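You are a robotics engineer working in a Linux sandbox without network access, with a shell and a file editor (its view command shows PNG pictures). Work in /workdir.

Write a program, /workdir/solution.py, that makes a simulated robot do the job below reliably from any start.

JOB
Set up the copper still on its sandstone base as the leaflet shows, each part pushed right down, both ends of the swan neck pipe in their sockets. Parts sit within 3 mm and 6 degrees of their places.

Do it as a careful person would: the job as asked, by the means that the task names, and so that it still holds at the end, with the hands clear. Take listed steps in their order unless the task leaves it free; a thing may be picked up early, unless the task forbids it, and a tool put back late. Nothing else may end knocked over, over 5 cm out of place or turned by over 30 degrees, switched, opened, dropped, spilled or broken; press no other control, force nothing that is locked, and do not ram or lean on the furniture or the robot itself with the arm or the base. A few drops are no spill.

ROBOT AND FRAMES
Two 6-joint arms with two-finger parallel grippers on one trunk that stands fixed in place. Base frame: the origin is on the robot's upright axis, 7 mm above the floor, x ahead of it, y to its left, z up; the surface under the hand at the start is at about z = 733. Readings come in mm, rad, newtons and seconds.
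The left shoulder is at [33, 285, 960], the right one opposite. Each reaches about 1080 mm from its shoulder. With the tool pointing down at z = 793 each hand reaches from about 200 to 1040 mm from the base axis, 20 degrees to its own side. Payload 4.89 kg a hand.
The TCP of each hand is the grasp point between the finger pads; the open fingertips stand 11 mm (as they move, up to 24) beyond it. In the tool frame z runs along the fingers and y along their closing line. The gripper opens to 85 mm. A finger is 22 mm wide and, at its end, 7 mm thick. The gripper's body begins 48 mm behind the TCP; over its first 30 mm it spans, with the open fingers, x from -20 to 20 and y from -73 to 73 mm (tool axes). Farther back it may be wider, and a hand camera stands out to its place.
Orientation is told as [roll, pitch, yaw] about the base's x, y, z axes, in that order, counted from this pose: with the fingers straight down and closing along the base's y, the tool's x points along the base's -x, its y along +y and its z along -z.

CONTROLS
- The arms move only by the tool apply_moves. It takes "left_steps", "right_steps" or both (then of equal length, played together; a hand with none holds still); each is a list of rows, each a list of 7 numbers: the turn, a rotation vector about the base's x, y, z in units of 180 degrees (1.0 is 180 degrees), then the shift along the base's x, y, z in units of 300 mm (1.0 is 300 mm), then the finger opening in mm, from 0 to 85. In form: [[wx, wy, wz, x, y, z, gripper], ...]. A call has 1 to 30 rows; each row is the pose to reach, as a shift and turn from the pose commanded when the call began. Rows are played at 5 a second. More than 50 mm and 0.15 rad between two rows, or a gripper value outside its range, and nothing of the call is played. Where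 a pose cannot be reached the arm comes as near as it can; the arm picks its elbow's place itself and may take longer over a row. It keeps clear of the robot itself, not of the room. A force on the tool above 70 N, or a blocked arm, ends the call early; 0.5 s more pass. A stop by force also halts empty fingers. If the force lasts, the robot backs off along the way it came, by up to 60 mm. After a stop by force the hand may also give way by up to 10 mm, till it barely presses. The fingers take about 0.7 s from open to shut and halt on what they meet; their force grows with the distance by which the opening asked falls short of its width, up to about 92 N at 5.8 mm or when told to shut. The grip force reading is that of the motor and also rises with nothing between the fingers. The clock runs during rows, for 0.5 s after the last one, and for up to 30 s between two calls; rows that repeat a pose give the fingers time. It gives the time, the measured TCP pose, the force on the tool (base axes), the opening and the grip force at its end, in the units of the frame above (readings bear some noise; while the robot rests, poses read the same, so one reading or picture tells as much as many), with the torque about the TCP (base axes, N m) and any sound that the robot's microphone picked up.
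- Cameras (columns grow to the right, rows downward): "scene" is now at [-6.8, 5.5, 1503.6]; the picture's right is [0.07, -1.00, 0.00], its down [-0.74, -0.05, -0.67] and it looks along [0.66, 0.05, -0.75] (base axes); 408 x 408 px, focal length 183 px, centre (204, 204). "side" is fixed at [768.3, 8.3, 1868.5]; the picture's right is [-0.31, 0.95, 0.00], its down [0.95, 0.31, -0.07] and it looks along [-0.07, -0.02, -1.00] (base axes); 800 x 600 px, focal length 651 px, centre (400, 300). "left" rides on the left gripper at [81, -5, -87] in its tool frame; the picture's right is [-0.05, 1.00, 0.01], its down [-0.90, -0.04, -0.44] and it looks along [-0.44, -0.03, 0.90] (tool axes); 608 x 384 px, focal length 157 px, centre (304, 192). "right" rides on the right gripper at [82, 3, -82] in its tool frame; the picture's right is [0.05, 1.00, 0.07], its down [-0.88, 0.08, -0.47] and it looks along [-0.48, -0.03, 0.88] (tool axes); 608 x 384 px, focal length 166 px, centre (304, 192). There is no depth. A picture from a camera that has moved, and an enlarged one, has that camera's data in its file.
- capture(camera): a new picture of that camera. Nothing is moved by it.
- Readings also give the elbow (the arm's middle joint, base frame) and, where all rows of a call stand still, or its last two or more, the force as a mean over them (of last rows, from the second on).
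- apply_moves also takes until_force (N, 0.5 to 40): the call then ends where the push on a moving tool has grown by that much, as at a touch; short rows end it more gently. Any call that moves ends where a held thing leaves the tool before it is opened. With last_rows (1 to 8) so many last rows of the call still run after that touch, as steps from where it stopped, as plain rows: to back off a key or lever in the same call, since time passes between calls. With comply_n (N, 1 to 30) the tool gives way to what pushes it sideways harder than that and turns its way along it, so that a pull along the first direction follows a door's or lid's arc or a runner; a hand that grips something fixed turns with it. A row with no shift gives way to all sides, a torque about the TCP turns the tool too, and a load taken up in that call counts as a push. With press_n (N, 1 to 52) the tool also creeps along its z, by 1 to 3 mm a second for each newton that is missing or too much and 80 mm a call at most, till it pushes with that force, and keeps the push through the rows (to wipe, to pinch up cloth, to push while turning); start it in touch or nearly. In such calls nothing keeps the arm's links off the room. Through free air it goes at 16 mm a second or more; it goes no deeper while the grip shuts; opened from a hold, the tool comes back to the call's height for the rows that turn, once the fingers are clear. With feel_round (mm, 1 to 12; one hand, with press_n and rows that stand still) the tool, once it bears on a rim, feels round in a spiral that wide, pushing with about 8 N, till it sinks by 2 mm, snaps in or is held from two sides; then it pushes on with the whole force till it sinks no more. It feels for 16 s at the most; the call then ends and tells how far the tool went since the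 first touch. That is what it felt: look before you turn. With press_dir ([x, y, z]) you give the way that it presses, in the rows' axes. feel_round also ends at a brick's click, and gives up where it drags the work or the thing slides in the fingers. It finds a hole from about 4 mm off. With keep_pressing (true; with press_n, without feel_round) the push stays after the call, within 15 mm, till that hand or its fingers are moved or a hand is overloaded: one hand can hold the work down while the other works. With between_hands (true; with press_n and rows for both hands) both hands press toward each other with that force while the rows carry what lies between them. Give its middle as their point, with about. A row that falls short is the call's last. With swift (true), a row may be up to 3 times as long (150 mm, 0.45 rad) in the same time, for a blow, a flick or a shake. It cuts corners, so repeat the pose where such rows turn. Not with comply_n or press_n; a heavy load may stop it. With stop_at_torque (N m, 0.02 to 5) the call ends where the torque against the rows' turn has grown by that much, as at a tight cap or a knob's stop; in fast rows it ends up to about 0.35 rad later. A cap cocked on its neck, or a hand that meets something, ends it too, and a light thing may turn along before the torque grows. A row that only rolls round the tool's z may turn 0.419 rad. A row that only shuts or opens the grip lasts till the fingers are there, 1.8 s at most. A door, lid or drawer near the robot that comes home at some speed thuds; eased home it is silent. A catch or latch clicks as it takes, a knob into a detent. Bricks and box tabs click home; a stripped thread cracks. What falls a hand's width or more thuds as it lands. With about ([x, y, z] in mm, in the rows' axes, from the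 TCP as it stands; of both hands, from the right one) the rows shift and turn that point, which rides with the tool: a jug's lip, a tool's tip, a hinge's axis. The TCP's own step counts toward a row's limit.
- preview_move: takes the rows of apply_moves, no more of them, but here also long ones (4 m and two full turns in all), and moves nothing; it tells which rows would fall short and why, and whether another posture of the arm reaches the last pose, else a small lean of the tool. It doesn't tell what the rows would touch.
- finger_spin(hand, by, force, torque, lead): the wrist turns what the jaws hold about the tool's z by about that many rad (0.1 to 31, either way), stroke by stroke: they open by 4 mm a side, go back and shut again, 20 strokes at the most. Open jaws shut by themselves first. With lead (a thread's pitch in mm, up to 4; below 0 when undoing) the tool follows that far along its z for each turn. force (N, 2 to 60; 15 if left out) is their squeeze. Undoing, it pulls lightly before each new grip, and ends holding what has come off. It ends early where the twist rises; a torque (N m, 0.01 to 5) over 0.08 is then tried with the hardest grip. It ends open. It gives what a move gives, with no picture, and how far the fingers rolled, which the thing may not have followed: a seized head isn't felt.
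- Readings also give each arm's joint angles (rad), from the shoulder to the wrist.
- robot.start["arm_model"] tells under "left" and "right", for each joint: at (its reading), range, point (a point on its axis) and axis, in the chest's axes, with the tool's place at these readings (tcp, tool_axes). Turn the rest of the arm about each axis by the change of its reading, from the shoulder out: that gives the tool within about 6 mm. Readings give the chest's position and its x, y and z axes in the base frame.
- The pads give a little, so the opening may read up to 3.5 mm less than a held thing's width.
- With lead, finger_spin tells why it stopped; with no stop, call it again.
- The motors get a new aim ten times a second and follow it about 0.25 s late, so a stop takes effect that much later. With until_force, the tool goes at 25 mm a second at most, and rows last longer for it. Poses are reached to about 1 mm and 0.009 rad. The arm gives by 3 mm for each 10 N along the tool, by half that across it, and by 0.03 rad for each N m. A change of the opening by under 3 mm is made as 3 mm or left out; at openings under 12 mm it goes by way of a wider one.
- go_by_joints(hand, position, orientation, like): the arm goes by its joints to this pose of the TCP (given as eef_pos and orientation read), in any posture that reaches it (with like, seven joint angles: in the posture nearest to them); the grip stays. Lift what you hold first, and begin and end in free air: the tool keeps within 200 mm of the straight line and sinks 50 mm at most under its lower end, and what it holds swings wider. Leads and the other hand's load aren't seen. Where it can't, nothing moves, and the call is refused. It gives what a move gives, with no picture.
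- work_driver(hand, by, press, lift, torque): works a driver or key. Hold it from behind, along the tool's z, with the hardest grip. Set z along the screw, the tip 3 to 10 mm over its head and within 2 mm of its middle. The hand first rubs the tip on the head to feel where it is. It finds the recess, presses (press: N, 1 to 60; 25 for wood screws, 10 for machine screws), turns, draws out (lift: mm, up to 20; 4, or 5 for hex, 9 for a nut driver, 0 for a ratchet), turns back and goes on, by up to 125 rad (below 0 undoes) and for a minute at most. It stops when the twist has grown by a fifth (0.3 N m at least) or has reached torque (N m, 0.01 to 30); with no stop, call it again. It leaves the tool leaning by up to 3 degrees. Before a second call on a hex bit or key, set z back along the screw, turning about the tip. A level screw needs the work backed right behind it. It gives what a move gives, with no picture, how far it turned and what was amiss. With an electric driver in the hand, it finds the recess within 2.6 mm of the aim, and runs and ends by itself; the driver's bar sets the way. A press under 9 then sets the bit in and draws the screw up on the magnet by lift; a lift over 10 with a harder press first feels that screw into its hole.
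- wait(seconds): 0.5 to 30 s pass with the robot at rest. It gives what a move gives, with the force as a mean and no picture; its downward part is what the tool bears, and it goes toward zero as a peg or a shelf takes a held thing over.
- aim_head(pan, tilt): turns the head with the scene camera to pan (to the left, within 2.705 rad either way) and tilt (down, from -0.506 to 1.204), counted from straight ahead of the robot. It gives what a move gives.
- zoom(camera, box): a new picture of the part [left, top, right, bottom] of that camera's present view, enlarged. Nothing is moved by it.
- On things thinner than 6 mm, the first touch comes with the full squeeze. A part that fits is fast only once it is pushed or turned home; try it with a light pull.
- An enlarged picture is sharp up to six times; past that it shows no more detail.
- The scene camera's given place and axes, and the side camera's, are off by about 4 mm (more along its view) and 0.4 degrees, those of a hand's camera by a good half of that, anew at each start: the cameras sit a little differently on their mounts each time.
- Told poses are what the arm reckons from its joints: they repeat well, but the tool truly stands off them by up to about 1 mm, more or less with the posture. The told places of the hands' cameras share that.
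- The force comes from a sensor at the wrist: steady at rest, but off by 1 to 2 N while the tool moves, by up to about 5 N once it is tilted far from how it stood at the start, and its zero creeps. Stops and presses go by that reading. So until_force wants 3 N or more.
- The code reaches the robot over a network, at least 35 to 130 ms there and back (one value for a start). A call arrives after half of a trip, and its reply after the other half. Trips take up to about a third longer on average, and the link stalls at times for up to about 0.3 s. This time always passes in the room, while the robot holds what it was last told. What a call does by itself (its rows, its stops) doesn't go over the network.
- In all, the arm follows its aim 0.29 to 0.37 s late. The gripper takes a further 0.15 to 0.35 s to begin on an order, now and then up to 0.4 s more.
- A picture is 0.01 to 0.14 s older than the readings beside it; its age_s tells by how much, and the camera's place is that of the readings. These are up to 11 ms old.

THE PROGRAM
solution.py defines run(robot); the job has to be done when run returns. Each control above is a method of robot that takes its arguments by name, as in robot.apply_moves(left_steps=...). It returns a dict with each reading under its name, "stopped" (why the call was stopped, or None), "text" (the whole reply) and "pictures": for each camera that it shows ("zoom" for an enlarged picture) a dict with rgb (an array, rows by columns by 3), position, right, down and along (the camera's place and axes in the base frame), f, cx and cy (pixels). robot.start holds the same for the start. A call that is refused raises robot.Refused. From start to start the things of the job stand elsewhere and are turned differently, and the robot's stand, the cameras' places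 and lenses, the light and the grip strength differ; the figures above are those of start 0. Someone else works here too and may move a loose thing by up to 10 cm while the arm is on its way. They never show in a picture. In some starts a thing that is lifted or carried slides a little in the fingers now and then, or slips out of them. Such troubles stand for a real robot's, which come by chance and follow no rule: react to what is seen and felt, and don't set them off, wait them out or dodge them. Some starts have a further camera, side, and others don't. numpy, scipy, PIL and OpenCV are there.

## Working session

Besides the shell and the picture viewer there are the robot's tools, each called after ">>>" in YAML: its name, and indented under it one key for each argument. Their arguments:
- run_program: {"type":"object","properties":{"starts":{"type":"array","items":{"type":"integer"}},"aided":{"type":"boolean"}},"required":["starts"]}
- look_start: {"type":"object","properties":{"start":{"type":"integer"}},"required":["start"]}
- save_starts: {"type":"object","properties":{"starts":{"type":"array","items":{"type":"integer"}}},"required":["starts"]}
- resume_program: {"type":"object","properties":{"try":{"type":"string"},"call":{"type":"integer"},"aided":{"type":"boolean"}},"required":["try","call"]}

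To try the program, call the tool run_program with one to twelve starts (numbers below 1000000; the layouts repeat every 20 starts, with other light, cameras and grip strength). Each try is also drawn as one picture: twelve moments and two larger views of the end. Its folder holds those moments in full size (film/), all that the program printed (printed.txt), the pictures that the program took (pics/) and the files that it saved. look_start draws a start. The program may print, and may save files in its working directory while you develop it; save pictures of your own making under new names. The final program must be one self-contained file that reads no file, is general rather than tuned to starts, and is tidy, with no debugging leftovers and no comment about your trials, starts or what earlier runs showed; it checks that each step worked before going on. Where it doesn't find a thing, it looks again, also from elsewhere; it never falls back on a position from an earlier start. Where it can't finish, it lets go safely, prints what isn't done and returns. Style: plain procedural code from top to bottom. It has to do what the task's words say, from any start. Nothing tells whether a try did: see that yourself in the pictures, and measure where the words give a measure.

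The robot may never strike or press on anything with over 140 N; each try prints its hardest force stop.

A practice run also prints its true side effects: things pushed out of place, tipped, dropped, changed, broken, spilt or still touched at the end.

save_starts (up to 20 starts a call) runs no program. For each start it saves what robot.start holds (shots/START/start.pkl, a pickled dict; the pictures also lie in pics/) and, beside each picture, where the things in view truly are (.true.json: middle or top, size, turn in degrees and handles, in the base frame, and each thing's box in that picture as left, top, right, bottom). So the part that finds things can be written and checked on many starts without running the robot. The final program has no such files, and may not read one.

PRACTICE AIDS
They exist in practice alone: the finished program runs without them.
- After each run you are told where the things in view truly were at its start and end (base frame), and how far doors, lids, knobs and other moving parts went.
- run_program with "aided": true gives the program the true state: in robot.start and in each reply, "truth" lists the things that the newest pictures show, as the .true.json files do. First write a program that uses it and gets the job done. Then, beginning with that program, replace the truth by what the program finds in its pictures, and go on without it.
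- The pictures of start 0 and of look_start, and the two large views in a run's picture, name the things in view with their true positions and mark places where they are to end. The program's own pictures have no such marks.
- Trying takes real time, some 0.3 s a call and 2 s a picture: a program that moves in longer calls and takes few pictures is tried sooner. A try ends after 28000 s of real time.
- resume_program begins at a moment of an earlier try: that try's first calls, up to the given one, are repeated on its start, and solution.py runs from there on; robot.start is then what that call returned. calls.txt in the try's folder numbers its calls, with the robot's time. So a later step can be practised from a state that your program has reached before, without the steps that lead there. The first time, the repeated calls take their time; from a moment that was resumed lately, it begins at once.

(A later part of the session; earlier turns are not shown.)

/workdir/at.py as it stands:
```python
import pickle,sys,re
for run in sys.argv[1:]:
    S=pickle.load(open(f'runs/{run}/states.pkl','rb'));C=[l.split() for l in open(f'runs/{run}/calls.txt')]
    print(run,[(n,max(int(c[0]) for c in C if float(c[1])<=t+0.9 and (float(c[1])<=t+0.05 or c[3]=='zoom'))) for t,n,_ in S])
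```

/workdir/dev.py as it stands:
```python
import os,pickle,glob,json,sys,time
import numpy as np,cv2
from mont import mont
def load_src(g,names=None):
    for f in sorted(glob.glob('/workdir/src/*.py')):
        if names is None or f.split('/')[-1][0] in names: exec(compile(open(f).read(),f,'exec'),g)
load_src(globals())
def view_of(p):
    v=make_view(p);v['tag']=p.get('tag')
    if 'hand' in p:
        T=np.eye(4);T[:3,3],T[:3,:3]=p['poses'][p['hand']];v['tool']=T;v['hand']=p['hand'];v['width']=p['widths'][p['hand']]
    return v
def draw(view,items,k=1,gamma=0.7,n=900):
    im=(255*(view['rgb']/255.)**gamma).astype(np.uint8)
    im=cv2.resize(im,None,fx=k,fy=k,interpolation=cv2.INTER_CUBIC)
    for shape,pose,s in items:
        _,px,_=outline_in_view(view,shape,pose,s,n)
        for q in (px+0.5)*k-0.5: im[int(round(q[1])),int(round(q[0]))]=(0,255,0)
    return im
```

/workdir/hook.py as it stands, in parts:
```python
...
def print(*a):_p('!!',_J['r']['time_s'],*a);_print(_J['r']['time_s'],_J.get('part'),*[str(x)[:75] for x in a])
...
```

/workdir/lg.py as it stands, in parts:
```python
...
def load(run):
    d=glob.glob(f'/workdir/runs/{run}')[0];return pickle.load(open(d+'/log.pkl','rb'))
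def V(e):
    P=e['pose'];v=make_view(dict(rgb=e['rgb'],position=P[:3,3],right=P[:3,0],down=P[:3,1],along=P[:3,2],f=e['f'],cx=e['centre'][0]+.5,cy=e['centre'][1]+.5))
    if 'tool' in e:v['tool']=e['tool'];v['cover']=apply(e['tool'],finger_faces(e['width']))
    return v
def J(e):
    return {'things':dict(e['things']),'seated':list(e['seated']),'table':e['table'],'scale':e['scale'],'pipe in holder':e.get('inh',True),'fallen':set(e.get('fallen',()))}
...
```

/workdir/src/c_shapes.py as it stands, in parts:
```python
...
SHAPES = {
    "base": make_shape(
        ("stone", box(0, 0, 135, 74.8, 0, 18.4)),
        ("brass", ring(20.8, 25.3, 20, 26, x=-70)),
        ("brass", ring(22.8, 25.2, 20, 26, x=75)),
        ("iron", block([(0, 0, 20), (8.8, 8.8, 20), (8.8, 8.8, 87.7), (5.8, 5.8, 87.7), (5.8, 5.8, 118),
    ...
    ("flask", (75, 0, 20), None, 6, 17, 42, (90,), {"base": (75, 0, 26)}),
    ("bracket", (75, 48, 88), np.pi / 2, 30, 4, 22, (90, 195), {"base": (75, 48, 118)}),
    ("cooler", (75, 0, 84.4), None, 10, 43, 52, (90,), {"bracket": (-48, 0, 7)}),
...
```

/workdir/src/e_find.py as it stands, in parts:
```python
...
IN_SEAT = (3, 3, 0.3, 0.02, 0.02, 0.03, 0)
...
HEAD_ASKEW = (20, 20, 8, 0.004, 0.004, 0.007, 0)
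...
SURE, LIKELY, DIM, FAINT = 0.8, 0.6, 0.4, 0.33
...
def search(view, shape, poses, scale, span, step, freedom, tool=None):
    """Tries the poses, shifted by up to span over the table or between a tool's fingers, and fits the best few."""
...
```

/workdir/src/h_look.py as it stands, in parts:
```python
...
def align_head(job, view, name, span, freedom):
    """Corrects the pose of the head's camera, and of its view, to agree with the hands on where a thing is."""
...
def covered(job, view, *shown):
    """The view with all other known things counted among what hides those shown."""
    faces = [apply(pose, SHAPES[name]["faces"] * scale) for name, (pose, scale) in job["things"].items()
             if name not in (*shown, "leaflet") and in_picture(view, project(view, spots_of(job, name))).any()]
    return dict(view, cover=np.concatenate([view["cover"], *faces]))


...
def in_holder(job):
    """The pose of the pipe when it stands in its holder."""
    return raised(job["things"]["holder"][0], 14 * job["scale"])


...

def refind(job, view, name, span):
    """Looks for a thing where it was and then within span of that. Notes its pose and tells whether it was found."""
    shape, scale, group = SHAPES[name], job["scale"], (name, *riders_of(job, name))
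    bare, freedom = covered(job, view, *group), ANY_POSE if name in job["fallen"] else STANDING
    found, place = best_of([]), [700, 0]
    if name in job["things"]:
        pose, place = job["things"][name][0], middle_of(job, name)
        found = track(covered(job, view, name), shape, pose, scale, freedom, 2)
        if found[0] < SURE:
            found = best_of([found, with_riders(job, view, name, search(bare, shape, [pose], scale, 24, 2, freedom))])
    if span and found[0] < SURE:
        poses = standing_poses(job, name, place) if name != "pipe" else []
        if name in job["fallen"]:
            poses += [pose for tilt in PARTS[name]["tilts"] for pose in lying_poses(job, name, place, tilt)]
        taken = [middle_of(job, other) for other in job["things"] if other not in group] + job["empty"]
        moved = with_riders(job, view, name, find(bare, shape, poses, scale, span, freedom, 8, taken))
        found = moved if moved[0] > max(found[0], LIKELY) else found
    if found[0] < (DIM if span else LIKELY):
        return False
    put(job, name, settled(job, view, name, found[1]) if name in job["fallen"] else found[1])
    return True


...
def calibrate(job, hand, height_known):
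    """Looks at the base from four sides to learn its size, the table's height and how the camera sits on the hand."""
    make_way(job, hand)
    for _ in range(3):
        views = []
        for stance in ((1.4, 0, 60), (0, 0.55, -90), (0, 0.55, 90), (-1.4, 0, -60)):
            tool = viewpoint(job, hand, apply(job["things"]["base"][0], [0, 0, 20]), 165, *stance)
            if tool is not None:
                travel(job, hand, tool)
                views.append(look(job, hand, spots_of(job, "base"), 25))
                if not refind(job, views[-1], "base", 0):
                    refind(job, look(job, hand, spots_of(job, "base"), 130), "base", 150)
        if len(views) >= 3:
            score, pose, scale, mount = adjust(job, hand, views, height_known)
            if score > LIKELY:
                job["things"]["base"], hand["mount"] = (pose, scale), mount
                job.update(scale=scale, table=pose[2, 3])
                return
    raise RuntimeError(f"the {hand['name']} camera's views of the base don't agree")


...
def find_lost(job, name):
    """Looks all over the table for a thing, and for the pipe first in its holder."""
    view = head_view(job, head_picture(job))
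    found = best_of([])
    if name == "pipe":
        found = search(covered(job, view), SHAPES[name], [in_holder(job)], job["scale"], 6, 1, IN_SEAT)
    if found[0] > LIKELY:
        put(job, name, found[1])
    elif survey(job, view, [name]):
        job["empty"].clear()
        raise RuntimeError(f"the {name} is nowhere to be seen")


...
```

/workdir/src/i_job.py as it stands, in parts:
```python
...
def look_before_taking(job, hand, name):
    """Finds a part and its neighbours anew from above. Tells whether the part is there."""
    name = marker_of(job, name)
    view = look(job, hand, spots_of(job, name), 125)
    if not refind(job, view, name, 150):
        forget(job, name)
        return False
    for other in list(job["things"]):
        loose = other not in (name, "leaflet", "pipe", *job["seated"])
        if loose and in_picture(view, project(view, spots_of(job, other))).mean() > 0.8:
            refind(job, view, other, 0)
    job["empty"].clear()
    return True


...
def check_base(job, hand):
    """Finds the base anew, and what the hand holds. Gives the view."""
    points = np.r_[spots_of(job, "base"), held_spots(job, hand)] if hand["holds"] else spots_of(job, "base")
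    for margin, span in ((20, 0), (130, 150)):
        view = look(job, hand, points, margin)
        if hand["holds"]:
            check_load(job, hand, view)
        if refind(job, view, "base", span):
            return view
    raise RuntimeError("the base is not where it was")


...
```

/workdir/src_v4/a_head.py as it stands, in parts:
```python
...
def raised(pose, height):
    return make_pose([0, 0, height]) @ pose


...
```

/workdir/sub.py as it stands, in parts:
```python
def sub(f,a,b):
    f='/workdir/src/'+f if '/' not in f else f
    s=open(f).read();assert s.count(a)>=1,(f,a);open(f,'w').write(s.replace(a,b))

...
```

View /tmp/a.png

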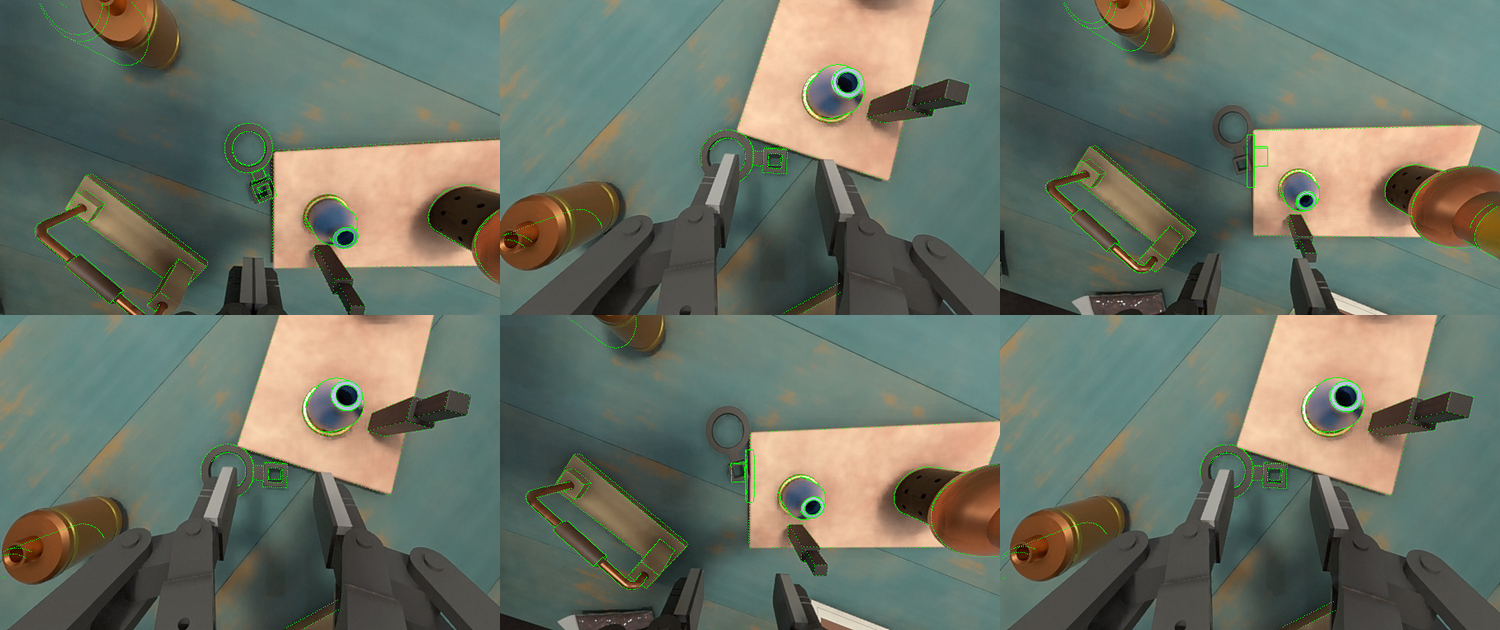

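```bash
cd /workdir && grep " cooler" runs/029_start172/trace.txt | cut -c1-100 | head -12; grep " cooler" runs/027_start171/trace.txt | cut -c1-100 | head -14; echo; grep -H " refind [a-z]* 0\.[6-9]" runs/02[0-9]*/trace.txt | python3 -c "
import sys,re
for l in sys.stdin:
    m=re.search(r'\[(.*?)\]',l);v=[float(x) for x in m.group(1).split()]
    if (v[0]**2+v[1]**2)**.5>9:print(l[5:].replace('/trace.txt:','').strip()[:70])
" | head -40
```

```text
    9 FIND cooler 0.91 [ 710.6 -333.8  744.5] 0
    39 refind T cooler 0.86 [0.7 1.3 0. ] 1.000
    44 refind T cooler 0.96 [-0.5 -0.5  0. ] 1.002
    66 refind T cooler 0.56 [ 1.9 -7.3  0. ] 1.000
    66 refind cooler 0.64 [  3.8 -28.6   0. ] 1.001
!! 509.5 Not done: bracket, cooler, pipe
END cooler 162.24 -173.53 -79.04 0 -46.0
    9 FIND cooler 0.89 [600.8 258.7 743.4] 0
    27 refind T cooler 0.92 [-0.9 -1.4  0. ] 0.999
    31 refind T cooler 0.87 [-0.6  0.3 -0. ] 1.001
    32 refind T cooler 0.96 [ 0.  0. -0.] 1.002
    34 refind T cooler 0.88 [ 0.1 -0.1  0. ] 1.003
    67 refind T cooler 0.60 [-0.4 -1.2  0. ] 0.998
    67 refind cooler 0.63 [ -5.8 -18.   -0. ] 1.001
474.5 GRIP cooler left [593.6 239.4 808.5] yaw 34 lean 0
    89 refind T cooler 0.06 [ 0.3  0.1 -0. ] 1.000
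    89 refind cooler 0.90 [ 5.9 18.5 -0. ] 1.000
478.1 GRIP cooler left [599.4 257.9 808.5] yaw 34 lean 0
    90 take T cooler 0.95 [ 0.1 -0.1 -0. ] 1.002
    90 take cooler 0.93 [-0. -0.  0.] 1.002
    95 FIND cooler 0.56 [927.2  16.7 765.7] 92

020_start144    2 refind base 0.97 [-5.9  7.4  0. ] 0.993
020_start150    1 refind base 0.65 [-12.5   6.    0. ] 1.006
020_start150    2 refind base 0.75 [12.3  4.6 -0. ] 1.002
020_start151    1 refind base 0.96 [-14.3  -6.9  -0. ] 1.003
020_start152    1 refind base 0.97 [-15.3  -5.7   0. ] 1.003
020_start154    1 refind base 0.96 [-11.8   0.5  -0. ] 0.983
020_start155    3 refind base 0.82 [10.  -6.1  0. ] 1.002
020_start156    1 refind base 0.69 [-8.8 -4.  -0. ] 1.006
020_start157    4 refind base 0.63 [-0.1 13.9  0. ] 1.001
020_start159    1 refind base 0.97 [-4.6  8.2 -0. ] 1.018
021_start152    1 refind base 0.97 [-15.1  -6.    0. ] 1.004
021_start159    1 refind base 0.97 [-5.   8.1 -0. ] 1.015
021_start160    4 refind base 0.97 [ 6.5 -8.8 -0. ] 0.988
021_start161    1 refind base 0.97 [-10.9   0.5  -0. ] 1.004
021_start162    4 refind base 0.97 [ 7.6 -8.  -0. ] 1.001
021_start164    1 refind base 0.99 [9.8 5.9 0. ] 1.011
021_start165    1 refind base 0.98 [-10.7  -7.4  -0. ] 1.009
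022_start168    3 refind base 0.62 [8.1 7.2 0. ] 1.003
022_start168    4 refind base 0.96 [ -0.5 -11.8  -0. ] 0.981
022_start169    1 refind base 0.99 [ -7.  -10.7  -0. ] 0.997
022_start172    2 refind base 0.63 [ 9.5 -2.2 -0. ] 0.999
022_start176    1 refind base 0.93 [-10.4   1.1  -0. ] 0.981
024_start169    1 refind base 0.99 [ -6.6 -10.7  -0. ] 0.996
024_start169    13 refind burner 0.79 [17.4  8.4 -4.5] 1.000
025_start168    3 refind base 0.61 [ 7.7  7.7 -0. ] 1.002
025_start168    4 refind base 0.91 [  0.4 -12.4   0. ] 0.988
025_start169    1 refind base 0.99 [ -6.9 -10.5  -0. ] 0.997
025_start169    13 refind burner 0.77 [17.3  8.2 -4.6] 1.000
025_start169    52 refind column 0.91 [  2.4 -12.4  -1.9] 1.000
025_start170    13 refind burner 0.66 [ 12.9   7.8 -10.7] 1.000
027_start171    67 refind cooler 0.63 [ -5.8 -18.   -0. ] 1.001
027_start171    89 refind cooler 0.90 [ 5.9 18.5 -0. ] 1.000
028_start172    2 refind base 0.67 [11.5 -4.9 -0. ] 1.004
028_start172    4 refind base 0.78 [ 4.1 -8.3 -0. ] 1.005
028_start173    63 refind dome 0.67 [-5.8 -8.4 -4.3] 1.000
028_start174    46 refind column 0.87 [-0.1 16.8 -2.6] 1.000
028_start175    21 refind dome 0.96 [23.  15.3  0. ] 1.000
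028_start175    32 refind dome 0.93 [ 4.8  9.2 -0. ] 1.000
029_start172    2 refind base 0.69 [11.2 -4.6 -0. ] 1.006
029_start172    66 refind cooler 0.64 [  3.8 -28.6   0. ] 1.001
```

```bash
cd /workdir && python3 - <<'E'
from sub import *
sub('c_shapes.py','22, (90, 195), {','22, (195,), {')
sub('h_look.py','def refind(job, view, name, span):','def refind(job, view, name, span, least=DIM):')
sub('h_look.py','if found[0] < (DIM if span else LIKELY):','if found[0] < least:')
sub('h_look.py','refind(job, views[-1], "base", 0)','refind(job, views[-1], "base", 0, LIKELY)')
sub('i_job.py','refind(job, view, other, 0)','refind(job, view, other, 0, SURE)')
sub('i_job.py','for margin, span in ((20, 0), (130, 150)):','for margin, span, least in ((20, 0, LIKELY), (130, 150, DIM)):')
sub('i_job.py','if refind(job, view, "base", span):','if refind(job, view, "base", span, least):')
E
grep -n "refind(" src/*.py | cut -c1-150; ./exb.sh ex9.py "SEED,PROB,NEAR,WHICH=1,.7,110,list(PARTS)"
```

```text
src/h_look.py:161:def refind(job, view, name, span, least=DIM):
src/h_look.py:251:                if not refind(job, views[-1], "base", 0, LIKELY):
src/h_look.py:252:                    refind(job, look(job, hand, spots_of(job, "base"), 130), "base", 150)
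src/h_look.py:264:    missing = [name for name in names if not refind(job, view, name, 750)]
src/h_look.py:266:        missing = [name for name in missing if not refind(job, view, name, 750)]
src/i_job.py:159:    if not refind(job, view, name, 150):
src/i_job.py:165:            refind(job, view, other, 0, SURE)
src/i_job.py:313:        if refind(job, view, "base", span, least):
src/i_job.py:321:    found = refind(job, look(job, hand, spots_of(job, "base"), 40), "base", 150)
```

>>> run_program:
  starts: [173,174,176,177]
  aided: true

```text
start 173: the program ran to its end; ended at 293 s after 210 calls; force stops 0; side effects: none; picture: runs/031_start173/film.png
truly, at the start (base frame, mm): sandstone still base middle [605.0, -14.0, 801.0], turned -175.0 degrees; brass spirit burner middle [699.0, 273.0, 761.0], turned 71.0 degrees; iron stove drum middle [843.0, 75.0, 769.0], turned 71.0 degrees; copper still pot middle [621.0, 458.0, 778.0], turned 11.0 degrees; brass herb column middle [731.0, -243.0, 761.0], turned -156.0 degrees; copper onion dome middle [641.0, -358.0, 770.0], turned -45.0 degrees; blue scent flask middle [654.0, -198.0, 771.0], turned 113.0 degrees; iron ring bracket middle [482.0, -172.0, 752.0], turned -103.0 degrees; copper cooler drum middle [789.0, 235.0, 785.0], turned 0.0 degrees; copper swan neck pipe middle [849.0, -157.0, 804.0], turned -100.0 degrees
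truly, at the end (base frame, mm): sandstone still base middle [605.0, -14.0, 801.0], turned -175.0 degrees; brass spirit burner middle [676.0, -8.0, 781.0], turned 49.0 degrees; iron stove drum middle [676.0, -9.0, 789.0], turned 87.0 degrees; copper still pot middle [676.0, -9.0, 849.0], turned -31.0 degrees; brass herb column middle [707.0, -201.0, 765.0], turned -149.0 degrees; copper onion dome middle [641.0, -358.0, 770.0], turned -45.0 degrees; blue scent flask middle [654.0, -198.0, 771.0], turned 113.0 degrees; iron ring bracket middle [482.0, -172.0, 752.0], turned -103.0 degrees; copper cooler drum middle [789.0, 235.0, 785.0], turned 0.0 degrees; copper swan neck pipe middle [849.0, -157.0, 804.0], turned -100.0 degrees
60.7 burner Trouble: DROP [([701.0, 261.0, 761.0], 0)].
129.8 stove Trouble: DROP [([783.0, 2.0, 769.0], 0)].
184.2 pot Trouble: DROP [([657.0, 385.0, 778.0], 0)].
242.3 column Trouble: DROP [([707.0, -201.0, 765.0], 90)].
252.2 column Trouble: no hand can take the column where it is to go.
256.7 column Trouble: no hand can take the column where it is to go.
264.5 column Trouble: no hand can take the column where it is to go.
265.9 column Trouble: no hand can take the column where it is to go.
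267.4 column Trouble: no hand can take the column where it is to go.
268.8 column Trouble: no hand can take the column where it is to go.
276.6 column Trouble: no hand can take the column where it is to go.
279.3 column Trouble: no hand can take the column where it is to go.
280.7 column Trouble: no hand can take the column where it is to go.
282.7 column Trouble: no hand can take the column where it is to go.
289.6 column Trouble: no hand can take the column where it is to go.
289.6 column Stopped: the column won't go in.
293.3 column Not done: column, dome, flask, bracket, cooler, pipe
ENDS burn 0.3/0 stov 1.2/0 pot 1.1/0 colu 236.4/90 dome 390.2/0 flas 218.2/0 brac 169.3/0 cool 374.9/0 pipe 321.2/0
cpu 35

start 174: the program ran to its end; ended at 354 s after 233 calls; force stops 0; side effects: none; picture: runs/031_start174/film.png
truly, at the start (base frame, mm): sandstone still base middle [745.0, 204.0, 793.0], turned -159.0 degrees; brass spirit burner middle [664.0, -275.0, 757.0], turned 82.0 degrees; iron stove drum middle [772.0, 62.0, 764.0], turned 80.0 degrees; copper still pot middle [857.0, 418.0, 773.0], turned 28.0 degrees; brass herb column middle [556.0, 364.0, 757.0], turned -62.0 degrees; copper onion dome middle [910.0, -77.0, 765.0], turned -158.0 degrees; blue scent flask middle [686.0, 544.0, 766.0], turned 28.0 degrees; iron ring bracket middle [577.0, -14.0, 749.0], turned -29.0 degrees; copper cooler drum middle [966.0, -19.0, 779.0], turned 123.0 degrees; copper swan neck pipe middle [767.0, -122.0, 796.0], turned -60.0 degrees
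truly, at the end (base frame, mm): sandstone still base middle [745.0, 204.0, 793.0], turned -159.0 degrees; brass spirit burner middle [806.0, 226.0, 776.0], turned 115.0 degrees; iron stove drum middle [806.0, 227.0, 783.0], turned 93.0 degrees; copper still pot middle [806.0, 226.0, 837.0], turned 3.0 degrees; brass herb column middle [806.0, 226.0, 882.0], turned -110.0 degrees; copper onion dome middle [984.0, -69.0, 760.0], turned -18.0 degrees; blue scent flask middle [686.0, 544.0, 766.0], turned 28.0 degrees; iron ring bracket middle [577.0, -14.0, 749.0], turned -29.0 degrees; copper cooler drum middle [966.0, -19.0, 779.0], turned 123.0 degrees; copper swan neck pipe middle [767.0, -122.0, 796.0], turned -60.0 degrees
94.8 stove Trouble: DROP [([766.0, 65.0, 764.0], 0)].
149.5 pot Trouble: DROP [([847.0, 399.0, 773.0], 0)].
203.3 column Trouble: DROP [([582.0, 401.0, 761.0], 90)].
281.1 dome Trouble: the right hand fell short.
294.9 dome Trouble: DROP [([984.0, -69.0, 760.0], 124)].
312.1 dome Trouble: no hand can take the dome where it is to go.
320.9 dome Trouble: no hand can take the dome where it is to go.
323.2 dome Trouble: no hand can take the dome where it is to go.
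324.5 dome Trouble: no hand can take the dome where it is to go.
325.9 dome Trouble: no hand can take the dome where it is to go.
335.7 dome Trouble: no hand can take the dome where it is to go.
337.1 dome Trouble: no hand can take the dome where it is to go.
338.4 dome Trouble: no hand can take the dome where it is to go.
339.8 dome Trouble: no hand can take the dome where it is to go.
348.8 dome Trouble: no hand can take the dome where it is to go.
348.8 dome Stopped: the dome won't go in.
353.4 dome Not done: dome, flask, bracket, cooler, pipe
ENDS burn 0.9/0 stov 0.5/0 pot 0.9/0 colu 0.9/0 dome 380.3/124 flas 365.5/0 brac 224.5/0 cool 357.0/0 pipe 352.8/0
cpu 37

start 176: the program ran to its end; ended at 996 s after 529 calls; force stops 0; side effects: still neck was dropped, not set down; still flask was dropped, not set down; still bracket was dropped, not set down; picture: runs/031_start176/film.png
truly, at the start (base frame, mm): sandstone still base middle [527.0, 56.0, 805.0], turned -126.0 degrees; brass spirit burner middle [627.0, 413.0, 765.0], turned -162.0 degrees; iron stove drum middle [749.0, 85.0, 773.0], turned -44.0 degrees; copper still pot middle [446.0, 481.0, 782.0], turned 122.0 degrees; brass herb column middle [346.0, 152.0, 765.0], turned -68.0 degrees; copper onion dome middle [477.0, -151.0, 774.0], turned -136.0 degrees; blue scent flask middle [636.0, -121.0, 775.0], turned 132.0 degrees; iron ring bracket middle [343.0, -187.0, 757.0], turned -85.0 degrees; copper cooler drum middle [661.0, -277.0, 789.0], turned 144.0 degrees; copper swan neck pipe middle [748.0, -104.0, 808.0], turned -119.0 degrees; leaflet middle [925.0, 288.0, 878.0], turned -95.0 degrees; pipe holder middle [748.0, -104.0, 784.0], turned -119.0 degrees
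truly, at the end (base frame, mm): sandstone still base middle [530.0, 62.0, 805.0], turned -126.0 degrees; brass spirit burner middle [572.0, 120.0, 785.0], turned 162.0 degrees; iron stove drum middle [572.0, 119.0, 794.0], turned -22.0 degrees; copper still pot middle [572.0, 119.0, 853.0], turned 80.0 degrees; brass herb column middle [573.0, 118.0, 902.0], turned -60.0 degrees; copper onion dome middle [573.0, 118.0, 943.0], turned -115.0 degrees; blue scent flask middle [485.0, -1.0, 796.0], turned -36.0 degrees; iron ring bracket middle [498.0, -10.0, 846.0], turned -126.0 degrees; copper cooler drum middle [485.0, 0.0, 875.0], turned 177.0 degrees; copper swan neck pipe middle [528.0, 60.0, 956.0], turned -127.0 degrees
65.1 burner Trouble: DROP [([612.0, 236.0, 765.0], 0)].
135.8 stove Trouble: DROP [([711.0, 87.0, 775.0], 90)].
163.1 stove Trouble: stopped in row 9 (left hand): the held thing left the tool; the co
212.1 pot Trouble: the pot is not between the fingers.
314.7 flask Trouble: DROP [([572.0, -72.0, 775.0], 0)].
373.0 bracket Trouble: DROP [([479.0, -100.0, 768.0], 41)].
455.2 bracket Trouble: the fingers met something on their way down to the bracket.
474.1 bracket Trouble: the bracket is not between the fingers.
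494.2 bracket Trouble: the fingers met something on their way down to the bracket.
513.1 bracket Trouble: the bracket is not between the fingers.
537.4 bracket Trouble: the bracket is not between the fingers.
555.3 bracket Trouble: the bracket is not where it was.
630.1 bracket Trouble: the bracket is nowhere to be seen.
707.8 bracket Trouble: the bracket is nowhere to be seen.
783.4 bracket Trouble: the fingers didn't close on the bracket.
808.2 bracket Trouble: the fingers didn't close on the bracket.
914.1 pipe Trouble: DROP [([674.0, -44.0, 751.0], 87)].
996.0 pipe The still is set up.
ENDS burn 0.8/0 stov 0.9/0 pot 0.8/0 colu 2.2/0 dome 2.2/0 flas 0.9/0 brac 0.3/2 cool 0.4/2 pipe 0.5/1
cpu 266

start 177: the program ran to its end; ended at 881 s after 503 calls; force stops 0; side effects: none; picture: runs/031_start177/film.png
truly, at the start (base frame, mm): sandstone still base middle [678.0, 109.0, 794.0], turned -117.0 degrees; brass spirit burner middle [479.0, 232.0, 753.0], turned 169.0 degrees; iron stove drum middle [683.0, 487.0, 762.0], turned -98.0 degrees; copper still pot middle [632.0, 356.0, 771.0], turned 37.0 degrees; brass herb column middle [551.0, -195.0, 753.0], turned -69.0 degrees; copper onion dome middle [461.0, 390.0, 763.0], turned -17.0 degrees; blue scent flask middle [474.0, 28.0, 764.0], turned 17.0 degrees; iron ring bracket middle [709.0, -210.0, 745.0], turned -33.0 degrees; copper cooler drum middle [410.0, -81.0, 778.0], turned -11.0 degrees; copper swan neck pipe middle [869.0, -125.0, 797.0], turned -58.0 degrees; leaflet middle [933.0, 241.0, 863.0], turned -89.0 degrees; pipe holder middle [869.0, -125.0, 773.0], turned -58.0 degrees
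truly, at the end (base frame, mm): sandstone still base middle [678.0, 109.0, 794.0], turned -117.0 degrees; brass spirit burner middle [711.0, 175.0, 774.0], turned 169.0 degrees; iron stove drum middle [712.0, 175.0, 783.0], turned 52.0 degrees; copper still pot middle [712.0, 175.0, 844.0], turned 15.0 degrees; brass herb column middle [712.0, 174.0, 894.0], turned 1.0 degrees; copper onion dome middle [712.0, 173.0, 936.0], turned -51.0 degrees; blue scent flask middle [644.0, 39.0, 785.0], turned 15.0 degrees; iron ring bracket middle [658.0, 32.0, 837.0], turned -117.0 degrees; copper cooler drum middle [643.0, 39.0, 866.0], turned -40.0 degrees; copper swan neck pipe middle [866.0, -123.0, 810.0], turned -60.0 degrees
67.6 burner Trouble: DROP [([488.0, 224.0, 753.0], 0)].
119.8 stove Trouble: DROP [([742.0, 471.0, 762.0], 180)].
175.3 pot Trouble: DROP [([659.0, 306.0, 776.0], 14)].
260.4 column Trouble: DROP [([528.0, -228.0, 758.0], 90)].
372.6 dome Trouble: DROP [([494.0, 371.0, 763.0], 0)].
430.4 flask Trouble: DROP [([475.0, 31.0, 764.0], 0)].
495.3 bracket Trouble: DROP [([769.0, 28.0, 745.0], 0)].
564.1 cooler Trouble: DROP [([507.0, -68.0, 760.0], 90)].
652.4 pipe Trouble: DROP [([866.0, -123.0, 810.0], 0)].
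667.8 pipe Trouble: no hand can take the pipe where it is to go.
747.9 pipe Trouble: the pipe is nowhere to be seen.
753.8 pipe Trouble: no hand can take the pipe where it is to go.
833.6 pipe Trouble: no hand can take the pipe where it is to go.
844.4 pipe Trouble: no hand can take the pipe where it is to go.
848.7 pipe Trouble: no hand can take the pipe where it is to go.
858.1 pipe Trouble: no hand can take the pipe where it is to go.
860.2 pipe Trouble: no hand can take the pipe where it is to go.
862.4 pipe Trouble: no hand can take the pipe where it is to go.
864.6 pipe Trouble: no hand can take the pipe where it is to go.
874.9 pipe Trouble: no hand can take the pipe where it is to go.
874.9 pipe Stopped: the pipe won't go in.
880.9 pipe Not done: pipe
ENDS burn 1.0/0 stov 1.4/180 pot 1.4/0 colu 1.1/0 dome 1.7/0 flas 1.2/0 brac 0.8/2 cool 0.2/2 pipe 328.4/0
cpu 189
```

```bash
cd /workdir && awk '/!! 652.4/,/!! 844/' runs/031_start177/trace.txt | cut -c1-110 | grep "pipe\|!!" | head -40; grep -B8 -A3 "fell short" runs/031_start174/trace.txt | cut -c1-130;  grep -B4 -A4 "pot is not betw" runs/031_start176/trace.txt | cut -c1-130
```

```text
!! 652.4 Trouble: DROP [([866.0, -123.0, 810.0], 0)].
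    118 find_lost pipe 0.55 [-1.1  0.8  0. ] 1.000
    118 FIND pipe 0.69 [ 912.4 -158.5  735.9] 84
!! 667.8 Trouble: no hand can take the pipe where it is to go.
    119 refind T pipe 0.09 [0.3 0.4 0.1] 1.000
    119 refind pipe 0.12 [ 3.3  4.  -1.9] 1.000
    119 FIND pipe 0.37 [ 802.4 -104.2  734. ] 89
    120 find_lost pipe 0.55 [-0.8  0.9  0. ] 1.000
    120 FIND pipe 0.45 [920.1  99.1 738.6] 88
    121 FIND pipe 0.00
    122 FIND pipe 0.36 [930.4 293.9 732.6] 87
    123 FIND pipe 0.41 [ 989.2 -416.1  718.3] 90
    124 FIND pipe 0.41 [1114.2  408.2  742.7] 83
    125 FIND pipe 0.00
    126 FIND pipe 0.43 [132.7 255.3 742.7] 88
    127 FIND pipe 0.42 [ 814.6 -128.4  725.5] 88
    128 FIND pipe 0.40 [953.1  39.3 734.8] 92
!! 747.9 Trouble: the pipe is nowhere to be seen.
    129 find_lost pipe 0.57 [-0.1  0.5 -0. ] 1.000
    129 FIND pipe 0.68 [ 906.6 -159.2  741.8] 85
!! 753.8 Trouble: no hand can take the pipe where it is to go.
    130 refind T pipe 0.09 [ 0.2 -2.9  3.5] 1.000
    130 refind pipe 0.09 [ 0.1  9.8 -0.5] 1.000
    130 FIND pipe 0.29 [760.5 -57.5 733.6] 87
    131 find_lost pipe 0.54 [-1.2  1.   0. ] 1.000
    131 FIND pipe 0.44 [917.4  98.3 740.9] 88
    132 FIND pipe 0.00
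    133 FIND pipe 0.38 [933.5 295.9 730. ] 87
    134 FIND pipe 0.42 [ 977.6 -396.2  740.1] 92
    135 FIND pipe 0.39 [930.5 166.2 742.4] 89
    136 FIND pipe 0.00
    137 FIND pipe 0.46 [141.2 276.6 747.4] 85
    138 FIND pipe 0.46 [ 839.3 -166.9  742.3] 92
    139 FIND pipe 0.78 [ 846.9 -136.4  746.1] 89
!! 833.6 Trouble: no hand can take the pipe where it is to go.
    140 refind T pipe 0.02 [-0.9 -1.4 -2.1] 1.000
    140 refind pipe 0.57 [-18.3 -18.1   2.8] 1.000
    140 FIND pipe 0.43 [ 838.6 -158.6  731.9] 88
839.5 GRIP pipe right [874.2 -69.3 773.5] yaw -57 lean 20
    141 refind T pipe 0.13 [-0.8  0.  -3.5] 1.000
    52 refind T dome 0.88 [ 0.4 -0.8  0. ] 0.999
    52 refind T base 0.94 [-0.8  1.8  0. ] 1.001
    52 refind T cooler 0.76 [0.1 0.2 0. ] 0.998
    52 refind cooler 0.76 [0.1 0.2 0. ] 0.998
    52 refind T flask 0.00 [0. 0. 0.] 1.000
    52 refind flask 0.00
273.7 GRIP dome right [908.7 -82.  768.9] yaw -95 lean 29
278.6 EXTRA {'right hand out of reach, approached as far as the arm can': 'row 16 (row 16: joint 3 at its end (1 is at the shoulde
!! 281.1 Trouble: the right hand fell short.
281.1 GRIP dome right [906.2 -81.  768.9] yaw -125 lean 29
    53 refind T dome 0.95 [ 0.1 -0.3  0. ] 0.995
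    53 refind T holder 0.84 [-0.6 -0.3  0. ] 1.000
208.2 GRIP pot left [445.6 480.2 821.3] yaw 1 lean 0
    lower 8 False z 821.5 dev [0.5 0.  0.2] [-0.8, -0.1, 0.7]
    39 look_between_fingers T pot 0.00 [ 0.3  0.2 -0. ] 0.998
    39 <genexpr> pot 0.01 [23.6 15.2 -0. ] 1.005
!! 212.1 Trouble: the pot is not between the fingers.
212.1 GRIP pot left [445.6 480.2 821.3] yaw 1 lean 0
    40 refind T pot 0.02 [ 0.4  0.3 -0. ] 1.000
    40 refind pot 0.04 [10.8  2.2 -0. ] 1.000
    40 FIND pot 0.94 [484.  403.2 744.6] 0
```

```bash
cd /workdir && cat > t16.py <<'E'
from lg import *
import re
for f in sorted(glob.glob('runs/0[23]*/trace.txt')):
    ids=re.findall(r'(\d+) find_lost pipe (\S+)',open(f).read())
    if not ids:continue
    L=load(f.split('/')[1])
    for i,old in ids[:2]:
        e=L[int(i)];job=J(e);job['head']=dict(pose=e['pose']);v=V(e);align_head(job,v,'base',30,HEAD_ASKEW)
        poses=[raised(in_holder(job),h) for h in range(0,16,3)]
        s,p,_=search(covered(job,v),SHAPES['pipe'],poses,job['scale'],6,1,IN_SEAT)
        print(f.split('/')[1],i,old,round(s,2),(p-poses[0])[:3,3])
E
python3 t16.py
```

```text
025_start168 100 0.87 0.89 [-0.29  0.39  0.05]
025_start169 109 0.14 0.16 [-5.97 -0.22  9.01]
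025_start170 103 0.08 0.1 [-6.82  0.43  2.99]
028_start173 120 0.04 0.05 [ 5.2  -7.25 11.99]
028_start173 128 0.04 0.04 [ 7.77 -4.19 15.03]
028_start175 135 0.08 0.09 [-6.83  1.74 -0.02]
028_start175 142 0.06 0.07 [-5.53 -7.74  2.98]
031_start176 148 0.03 0.04 [-3.85  1.12 14.99]
031_start177 118 0.55 0.91 [-4.61  1.44 14.99]
031_start177 120 0.55 0.92 [ 7.03 -0.74  6.03]
```

```bash
cd /workdir && python3 - <<'E'
from sub import *
sub('h_look.py','''        found = search(covered(job, view), SHAPES[name], [in_holder(job)], job["scale"], 6, 1, IN_SEAT)
''','''        poses = [raised(in_holder(job), height) for height in range(0, 16, 3)]
        found = search(covered(job, view), SHAPES[name], poses, job["scale"], 6, 1, IN_SEAT)
''')
sub('h_look.py','and for the pipe first in its holder.','and for the pipe first in and on its holder.')
E
python3 at.py 031_start177 | tr ')' '\n' | grep pipe | head -3; ./exb.sh ex9.py "SEED,PROB,NEAR,WHICH=0,0,110,[];RUN,NAME,K='031_start177','pipe',1;_run=_resumed"
```

```text
, ('pipe', 400
, ('pipe', 408
, ('pipe', 423
```

>>> resume_program:
  try: "031_start177"
  call: 408
  aided: true

```text
start 177: the program ran to its end; ended at 818 s after 69 calls; force stops 0; side effects: none; picture: runs/032_start177/film.png
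truly, at the start (base frame, mm): sandstone still base middle [678.0, 109.0, 794.0], turned -117.0 degrees; brass spirit burner middle [479.0, 232.0, 753.0], turned 169.0 degrees; iron stove drum middle [683.0, 487.0, 762.0], turned -98.0 degrees; copper still pot middle [632.0, 356.0, 771.0], turned 37.0 degrees; brass herb column middle [551.0, -195.0, 753.0], turned -69.0 degrees; copper onion dome middle [461.0, 390.0, 763.0], turned -17.0 degrees; blue scent flask middle [474.0, 28.0, 764.0], turned 17.0 degrees; iron ring bracket middle [709.0, -210.0, 745.0], turned -33.0 degrees; copper cooler drum middle [410.0, -81.0, 778.0], turned -11.0 degrees; copper swan neck pipe middle [869.0, -125.0, 797.0], turned -58.0 degrees; leaflet middle [933.0, 241.0, 863.0], turned -89.0 degrees; pipe holder middle [869.0, -125.0, 773.0], turned -58.0 degrees
truly, at the end (base frame, mm): sandstone still base middle [675.0, 102.0, 794.0], turned -117.0 degrees; brass spirit burner middle [707.0, 168.0, 774.0], turned 169.0 degrees; iron stove drum middle [708.0, 167.0, 783.0], turned 52.0 degrees; copper still pot middle [709.0, 167.0, 844.0], turned 17.0 degrees; brass herb column middle [553.0, -186.0, 753.0], turned -73.0 degrees; copper onion dome middle [707.0, 169.0, 909.0], turned -53.0 degrees; blue scent flask middle [520.0, 15.0, 764.0], turned 50.0 degrees; iron ring bracket middle [729.0, -24.0, 739.0], turned 172.0 degrees; copper cooler drum middle [381.0, 11.0, 778.0], turned -8.0 degrees; copper swan neck pipe middle [546.0, -143.0, 760.0], turned 14.0 degrees
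671.5 pipe Trouble the right hand fell short
692.2 pipe Trouble the dome doesn't show in its seat
717.7 dome Trouble the left hand fell short
720.2 dome Trouble the dome is not where it was
767.0 dome Trouble the fingers met something on their way down to the dome
785.4 dome Trouble the fingers met something on their way down to the dome
796.9 dome Trouble the fingers met something on their way down to the dome
810.0 dome Trouble the dome is not where it was
817.8 dome 7 False
ENDS burn 1.1/0 stov 0.5/180 pot 1.5/0 colu 410.4/0 dome 26.5/18 flas 122.6/0 brac 131.9/166 cool 274.0/0 pipe 333.0/52
cpu 38
```

```bash
cd /workdir && head -12 runs/032_start177/trace.txt | cut -c1-160; ls runs/032_start177/film | head -20; python3 lg.py 2 500 032_start177:0n,1n
```

```text
!! 671.5 Trouble the right hand fell short
    0 align_head base 0.85 [ -3.9 -13.    4.8] 1.000
    0 find_lost pipe 0.91 [ 3.4  8.2 -9. ] 1.000
676.1 GRIP pipe right [ 871.8 -116.5  839.7] yaw -59 lean -0
    1 refind T pipe 0.48 [-2.2  2.2 11. ] 1.000
    1 refind pipe 0.76 [-7.3 -8.7 -0.5] 1.000
    1 FIND pipe 0.00
    1 refind T holder 0.86 [ 0.3 -0.2  0. ] 1.001
681.7 GRIP pipe right [ 868.4 -124.1  839.2] yaw -58 lean 1
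    lower 8 False z 838.6 dev [ 0.3  0.1 -0.6] [-1.1, 0.0, 1.0]
    2 look_between_fingers T pipe 0.78 [ 3.5  1.9 -0.2] 1.000
    2 <genexpr> pipe 0.77 [0.2 0.1 0. ] 1.000
00_0s.png
01_40s.png
02_68s.png
03_104s.png
04_156s.png
05_221s.png
06_283s.png
07_394s.png
08_547s.png
09_665s.png
10_737s.png
11_818s.png
```

View /tmp/a.png

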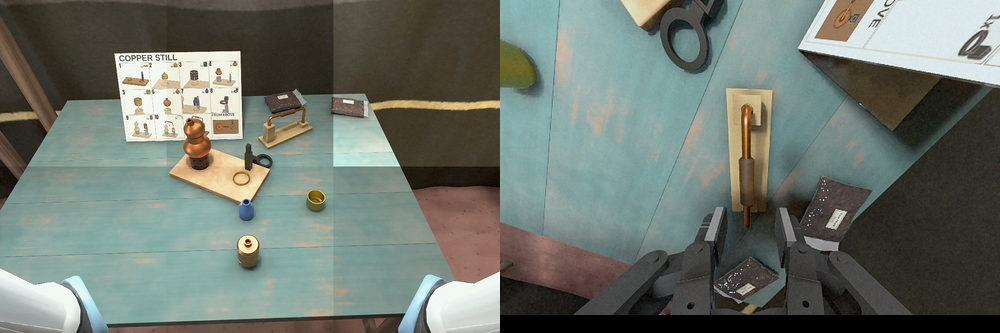

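```bash
cd /workdir && ./build.sh final && wc solution.py && awk 'length>120{print FILENAME": "FNR": "length}' solution.py; python3 - <<'E'
import ast,re
s=open('solution.py').read();t=ast.parse(s)
names=[n.name for n in t.body if isinstance(n,ast.FunctionDef)]+[x.id for n in t.body if isinstance(n,ast.Assign) for tg in n.targets for x in ast.walk(tg) if isinstance(x,ast.Name)]
used=[n.id for n in ast.walk(t) if isinstance(n,ast.Name) and isinstance(n.ctx,ast.Load)]
print('unused',[n for n in names if n not in used]);print('dups',[n for n in set(names) if names.count(n)>1])
import builtins
for f in t.body:
    if isinstance(f,ast.FunctionDef):
        st={n.id for n in ast.walk(f) if isinstance(n,ast.Name) and isinstance(n.ctx,ast.Store)}|{a.arg for n in ast.walk(f) if isinstance(n,ast.arguments) for a in n.args+([n.vararg] if n.vararg else [])+([n.kwarg] if n.kwarg else [])}|{n.name for n in ast.walk(f) if isinstance(n,ast.FunctionDef) and n is not f}
        ld={n.id for n in ast.walk(f) if isinstance(n,ast.Name) and isinstance(n.ctx,ast.Load)}
        un=st-ld-{'_'};miss=ld-st-set(names)-set(dir(builtins))-{'np','cv2','Rotation','cKDTree'}
        if un or miss:print(f.name,un,miss)
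E
grep -n "#" solution.py | cut -c1-140; cat src/a_head.py src/b_mesh.py
```

```text
 1544  9703 73547 solution.py
unused ['run']
dups []
places_in_seat {'hand'} set()
places_between {'name'} set()
cross_grips {'name'} set()
set_down set() {'trouble'}
assemble set() {'trouble'}
run set() {'trouble'}
12:# ---------------------------------------------------------------- poses
82:# ---------------------------------------------------------------- shapes
199:# The parts in the leaflet's order. Each has its place on the base, its yaw against the base (None if it is round),
200:# how deep it goes in, how high over its foot the fingertips end, its width there, the tilts (degrees) at which
201:# it may lie when it has fallen over, and the mouths that take it (each a thing and a point of that).
215:# The bracket sags away from its post and takes the pipe along, so the upper parts are left this far toward the post.
218:# ---------------------------------------------------------------- outlines and their fit to edges
328:# ---------------------------------------------------------------- finding things in a picture
330:# Hue (degrees), saturation, and brightness as a share of the table's: each from, to.
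338:# How far a pose may be off, as fit takes it.
351:# Matches that need no second thought, that count in a search, that count where the thing was if it shows nowhere
352:# else, and that confirm a pose already known.
462:        # So thin a thing shows only as a streak, with the table or a known thing on both sides.
488:# ---------------------------------------------------------------- reach and room
605:# ---------------------------------------------------------------- moving
688:# ---------------------------------------------------------------- looking
991:# ---------------------------------------------------------------- choosing a grip
996:# The sides from which the parts that aren't round may be taken: a cost, the tool's yaw, and how much higher it grips.
1130:# ---------------------------------------------------------------- taking and letting go
1255:# ---------------------------------------------------------------- checking
1363:# ---------------------------------------------------------------- putting a part in
1439:# ---------------------------------------------------------------- the job
"""Sets up the copper still in the order of its leaflet.

Every thing has a small mesh (mm, at scale 1). Its outline is searched for in the pictures and then
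fitted to their edges. Poses are 4 x 4 matrices in the base frame.
"""
import cv2
import numpy as np
from scipy.spatial import cKDTree
from scipy.spatial.transform import Rotation


# ---------------------------------------------------------------- poses

def make_pose(place, yaw=0.0):
    pose = np.eye(4)
    pose[:3, :3] = turn([0, 0, yaw])
    pose[:3, 3] = place
    return pose


def turn(vector):
    return Rotation.from_rotvec(vector).as_matrix()


def turn_between(a, b):
    return Rotation.from_matrix(b[:3, :3] @ a[:3, :3].T).as_rotvec()


def apply(pose, points):
    return np.asarray(points, float) @ pose[:3, :3].T + pose[:3, 3]


def yaw_of(pose):
    """Heading of a thing or of a tool that points down; both have their y to the left at zero."""
    return np.arctan2(-pose[0, 1], pose[1, 1])


def tilt_of(pose):
    return np.arccos(np.clip(pose[2, 2], -1, 1))


def wrap(angle):
    return (angle + np.pi) % (2 * np.pi) - np.pi


def unit(vectors):
    return vectors / (np.linalg.norm(vectors, axis=-1, keepdims=True) + 1e-12)


def nudge(pose, shift=(0, 0, 0), about=(0, 0, 0)):
    """The pose shifted along and turned about its own axes."""
    change = make_pose(shift)
    change[:3, :3] = turn(about)
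    return pose @ change


def raised(pose, height):
    return make_pose([0, 0, height]) @ pose


def at_height(pose, height):
    return raised(pose, height - pose[2, 3])


def distance(a, b):
    return np.linalg.norm(a[:3, 3] - b[:3, 3])


def sideways(a, b):
    return np.linalg.norm(a[:2, 3] - b[:2, 3])


def alike(a, b):
    return sideways(a, b) < 15 and np.linalg.norm(turn_between(a, b)) < 0.3


def tool_pose(place, yaw):
    """The tool pointing straight down."""
    return make_pose(place, yaw) @ np.diag([-1.0, 1.0, -1.0, 1.0])


# ---------------------------------------------------------------- shapes

def loft(rings):
    """Triangles that join a row of closed rings of points."""
    a, d = rings[:-1], rings[1:]
    b, c = np.roll(a, -1, axis=1), np.roll(d, -1, axis=1)
    return np.concatenate([np.stack([a, b, c], 2), np.stack([a, c, d], 2)]).reshape(-1, 3, 3)


def lathe(profile, x=0.0, y=0.0, sides=36):
    """A round body from (radius, height) pairs: out along the foot, up the outside, down the inside."""
    a = np.arange(sides) * 2 * np.pi / sides
    return loft(np.array([np.c_[x + r * np.cos(a), y + r * np.sin(a), np.full(sides, z)] for r, z in profile]))


def block(profile, x=0.0, y=0.0):
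    """A square body from (half length, half width, height) rows, ordered as for lathe."""
    return loft(np.array([[(x + a, y - b, z), (x + a, y + b, z), (x - a, y + b, z), (x - a, y - b, z)]
                          for a, b, z in profile], float))


def box(x, y, half_x, half_y, low, high):
    return block([(0, 0, low), (half_x, half_y, low), (half_x, half_y, high), (0, 0, high)], x, y)


def tube(path, radius, sides=16):
    """A closed tube along (x, z) points."""
    path = np.insert(np.array(path, float), 1, 0, axis=1)
    runs = unit(np.diff(path, axis=0))
    ways = unit(np.r_[runs[:1], runs] + np.r_[runs, runs[-1:]])
    a = np.arange(sides)[:, None] * 2 * np.pi / sides
    rings = [p + radius * (np.cos(a) * [0, 1, 0] + np.sin(a) * np.cross(w, [0, 1, 0])) for p, w in zip(path, ways)]
    return loft(np.array([path[0] + 0 * a] + rings + [path[-1] + 0 * a]))


def scatter(faces, weights, count):
    """Points spread over the triangles by their weights, and the triangle of each."""
    total = np.cumsum(weights)
    index = np.searchsorted(total, (np.arange(count) + 0.5) * total[-1] / count)
    return np.einsum("nc,nck->nk", np.random.default_rng(0).dirichlet([1, 1, 1], count), faces[index]), index


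def make_shape(*pieces):
    """Joins (colour, triangles) pieces and lists their ridges, each with the normals of its two faces."""
    faces, colours, ends, normals = [], [], [], []
    for colour, triangles in pieces:
        cross = np.cross(triangles[:, 1] - triangles[:, 0], triangles[:, 2] - triangles[:, 0])
        real = np.linalg.norm(cross, axis=1) > 1e-6
        faces.append(triangles[real])
        colours += [colour] * int(real.sum())
        seen = {}
        for corners, normal in zip(triangles[real].round(6).tolist(), unit(cross[real])):
            for a, b in zip(corners, corners[1:] + corners[:1]):
                other = seen.pop((*b, *a), None)
                if other is None:
                    seen[(*a, *b)] = normal
                elif np.cross(normal, other) @ unit(np.subtract(b, a)) > 0.004:
                    ends.append((a, b))
                    normals.append((normal, other))
    faces, normals = np.concatenate(faces), np.array(normals)
    areas = np.linalg.norm(np.cross(faces[:, 1] - faces[:, 0], faces[:, 2] - faces[:, 0]), axis=1) / 2
    return {"faces": faces, "colours": np.array(colours), "ends": np.array(ends), "normals": normals,
            "sharp": (normals[:, 0] * normals[:, 1]).sum(1) < 0.73,
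            "spots": scatter(faces, areas, int(min(areas.sum() / 14, 5000)))[0]}
```

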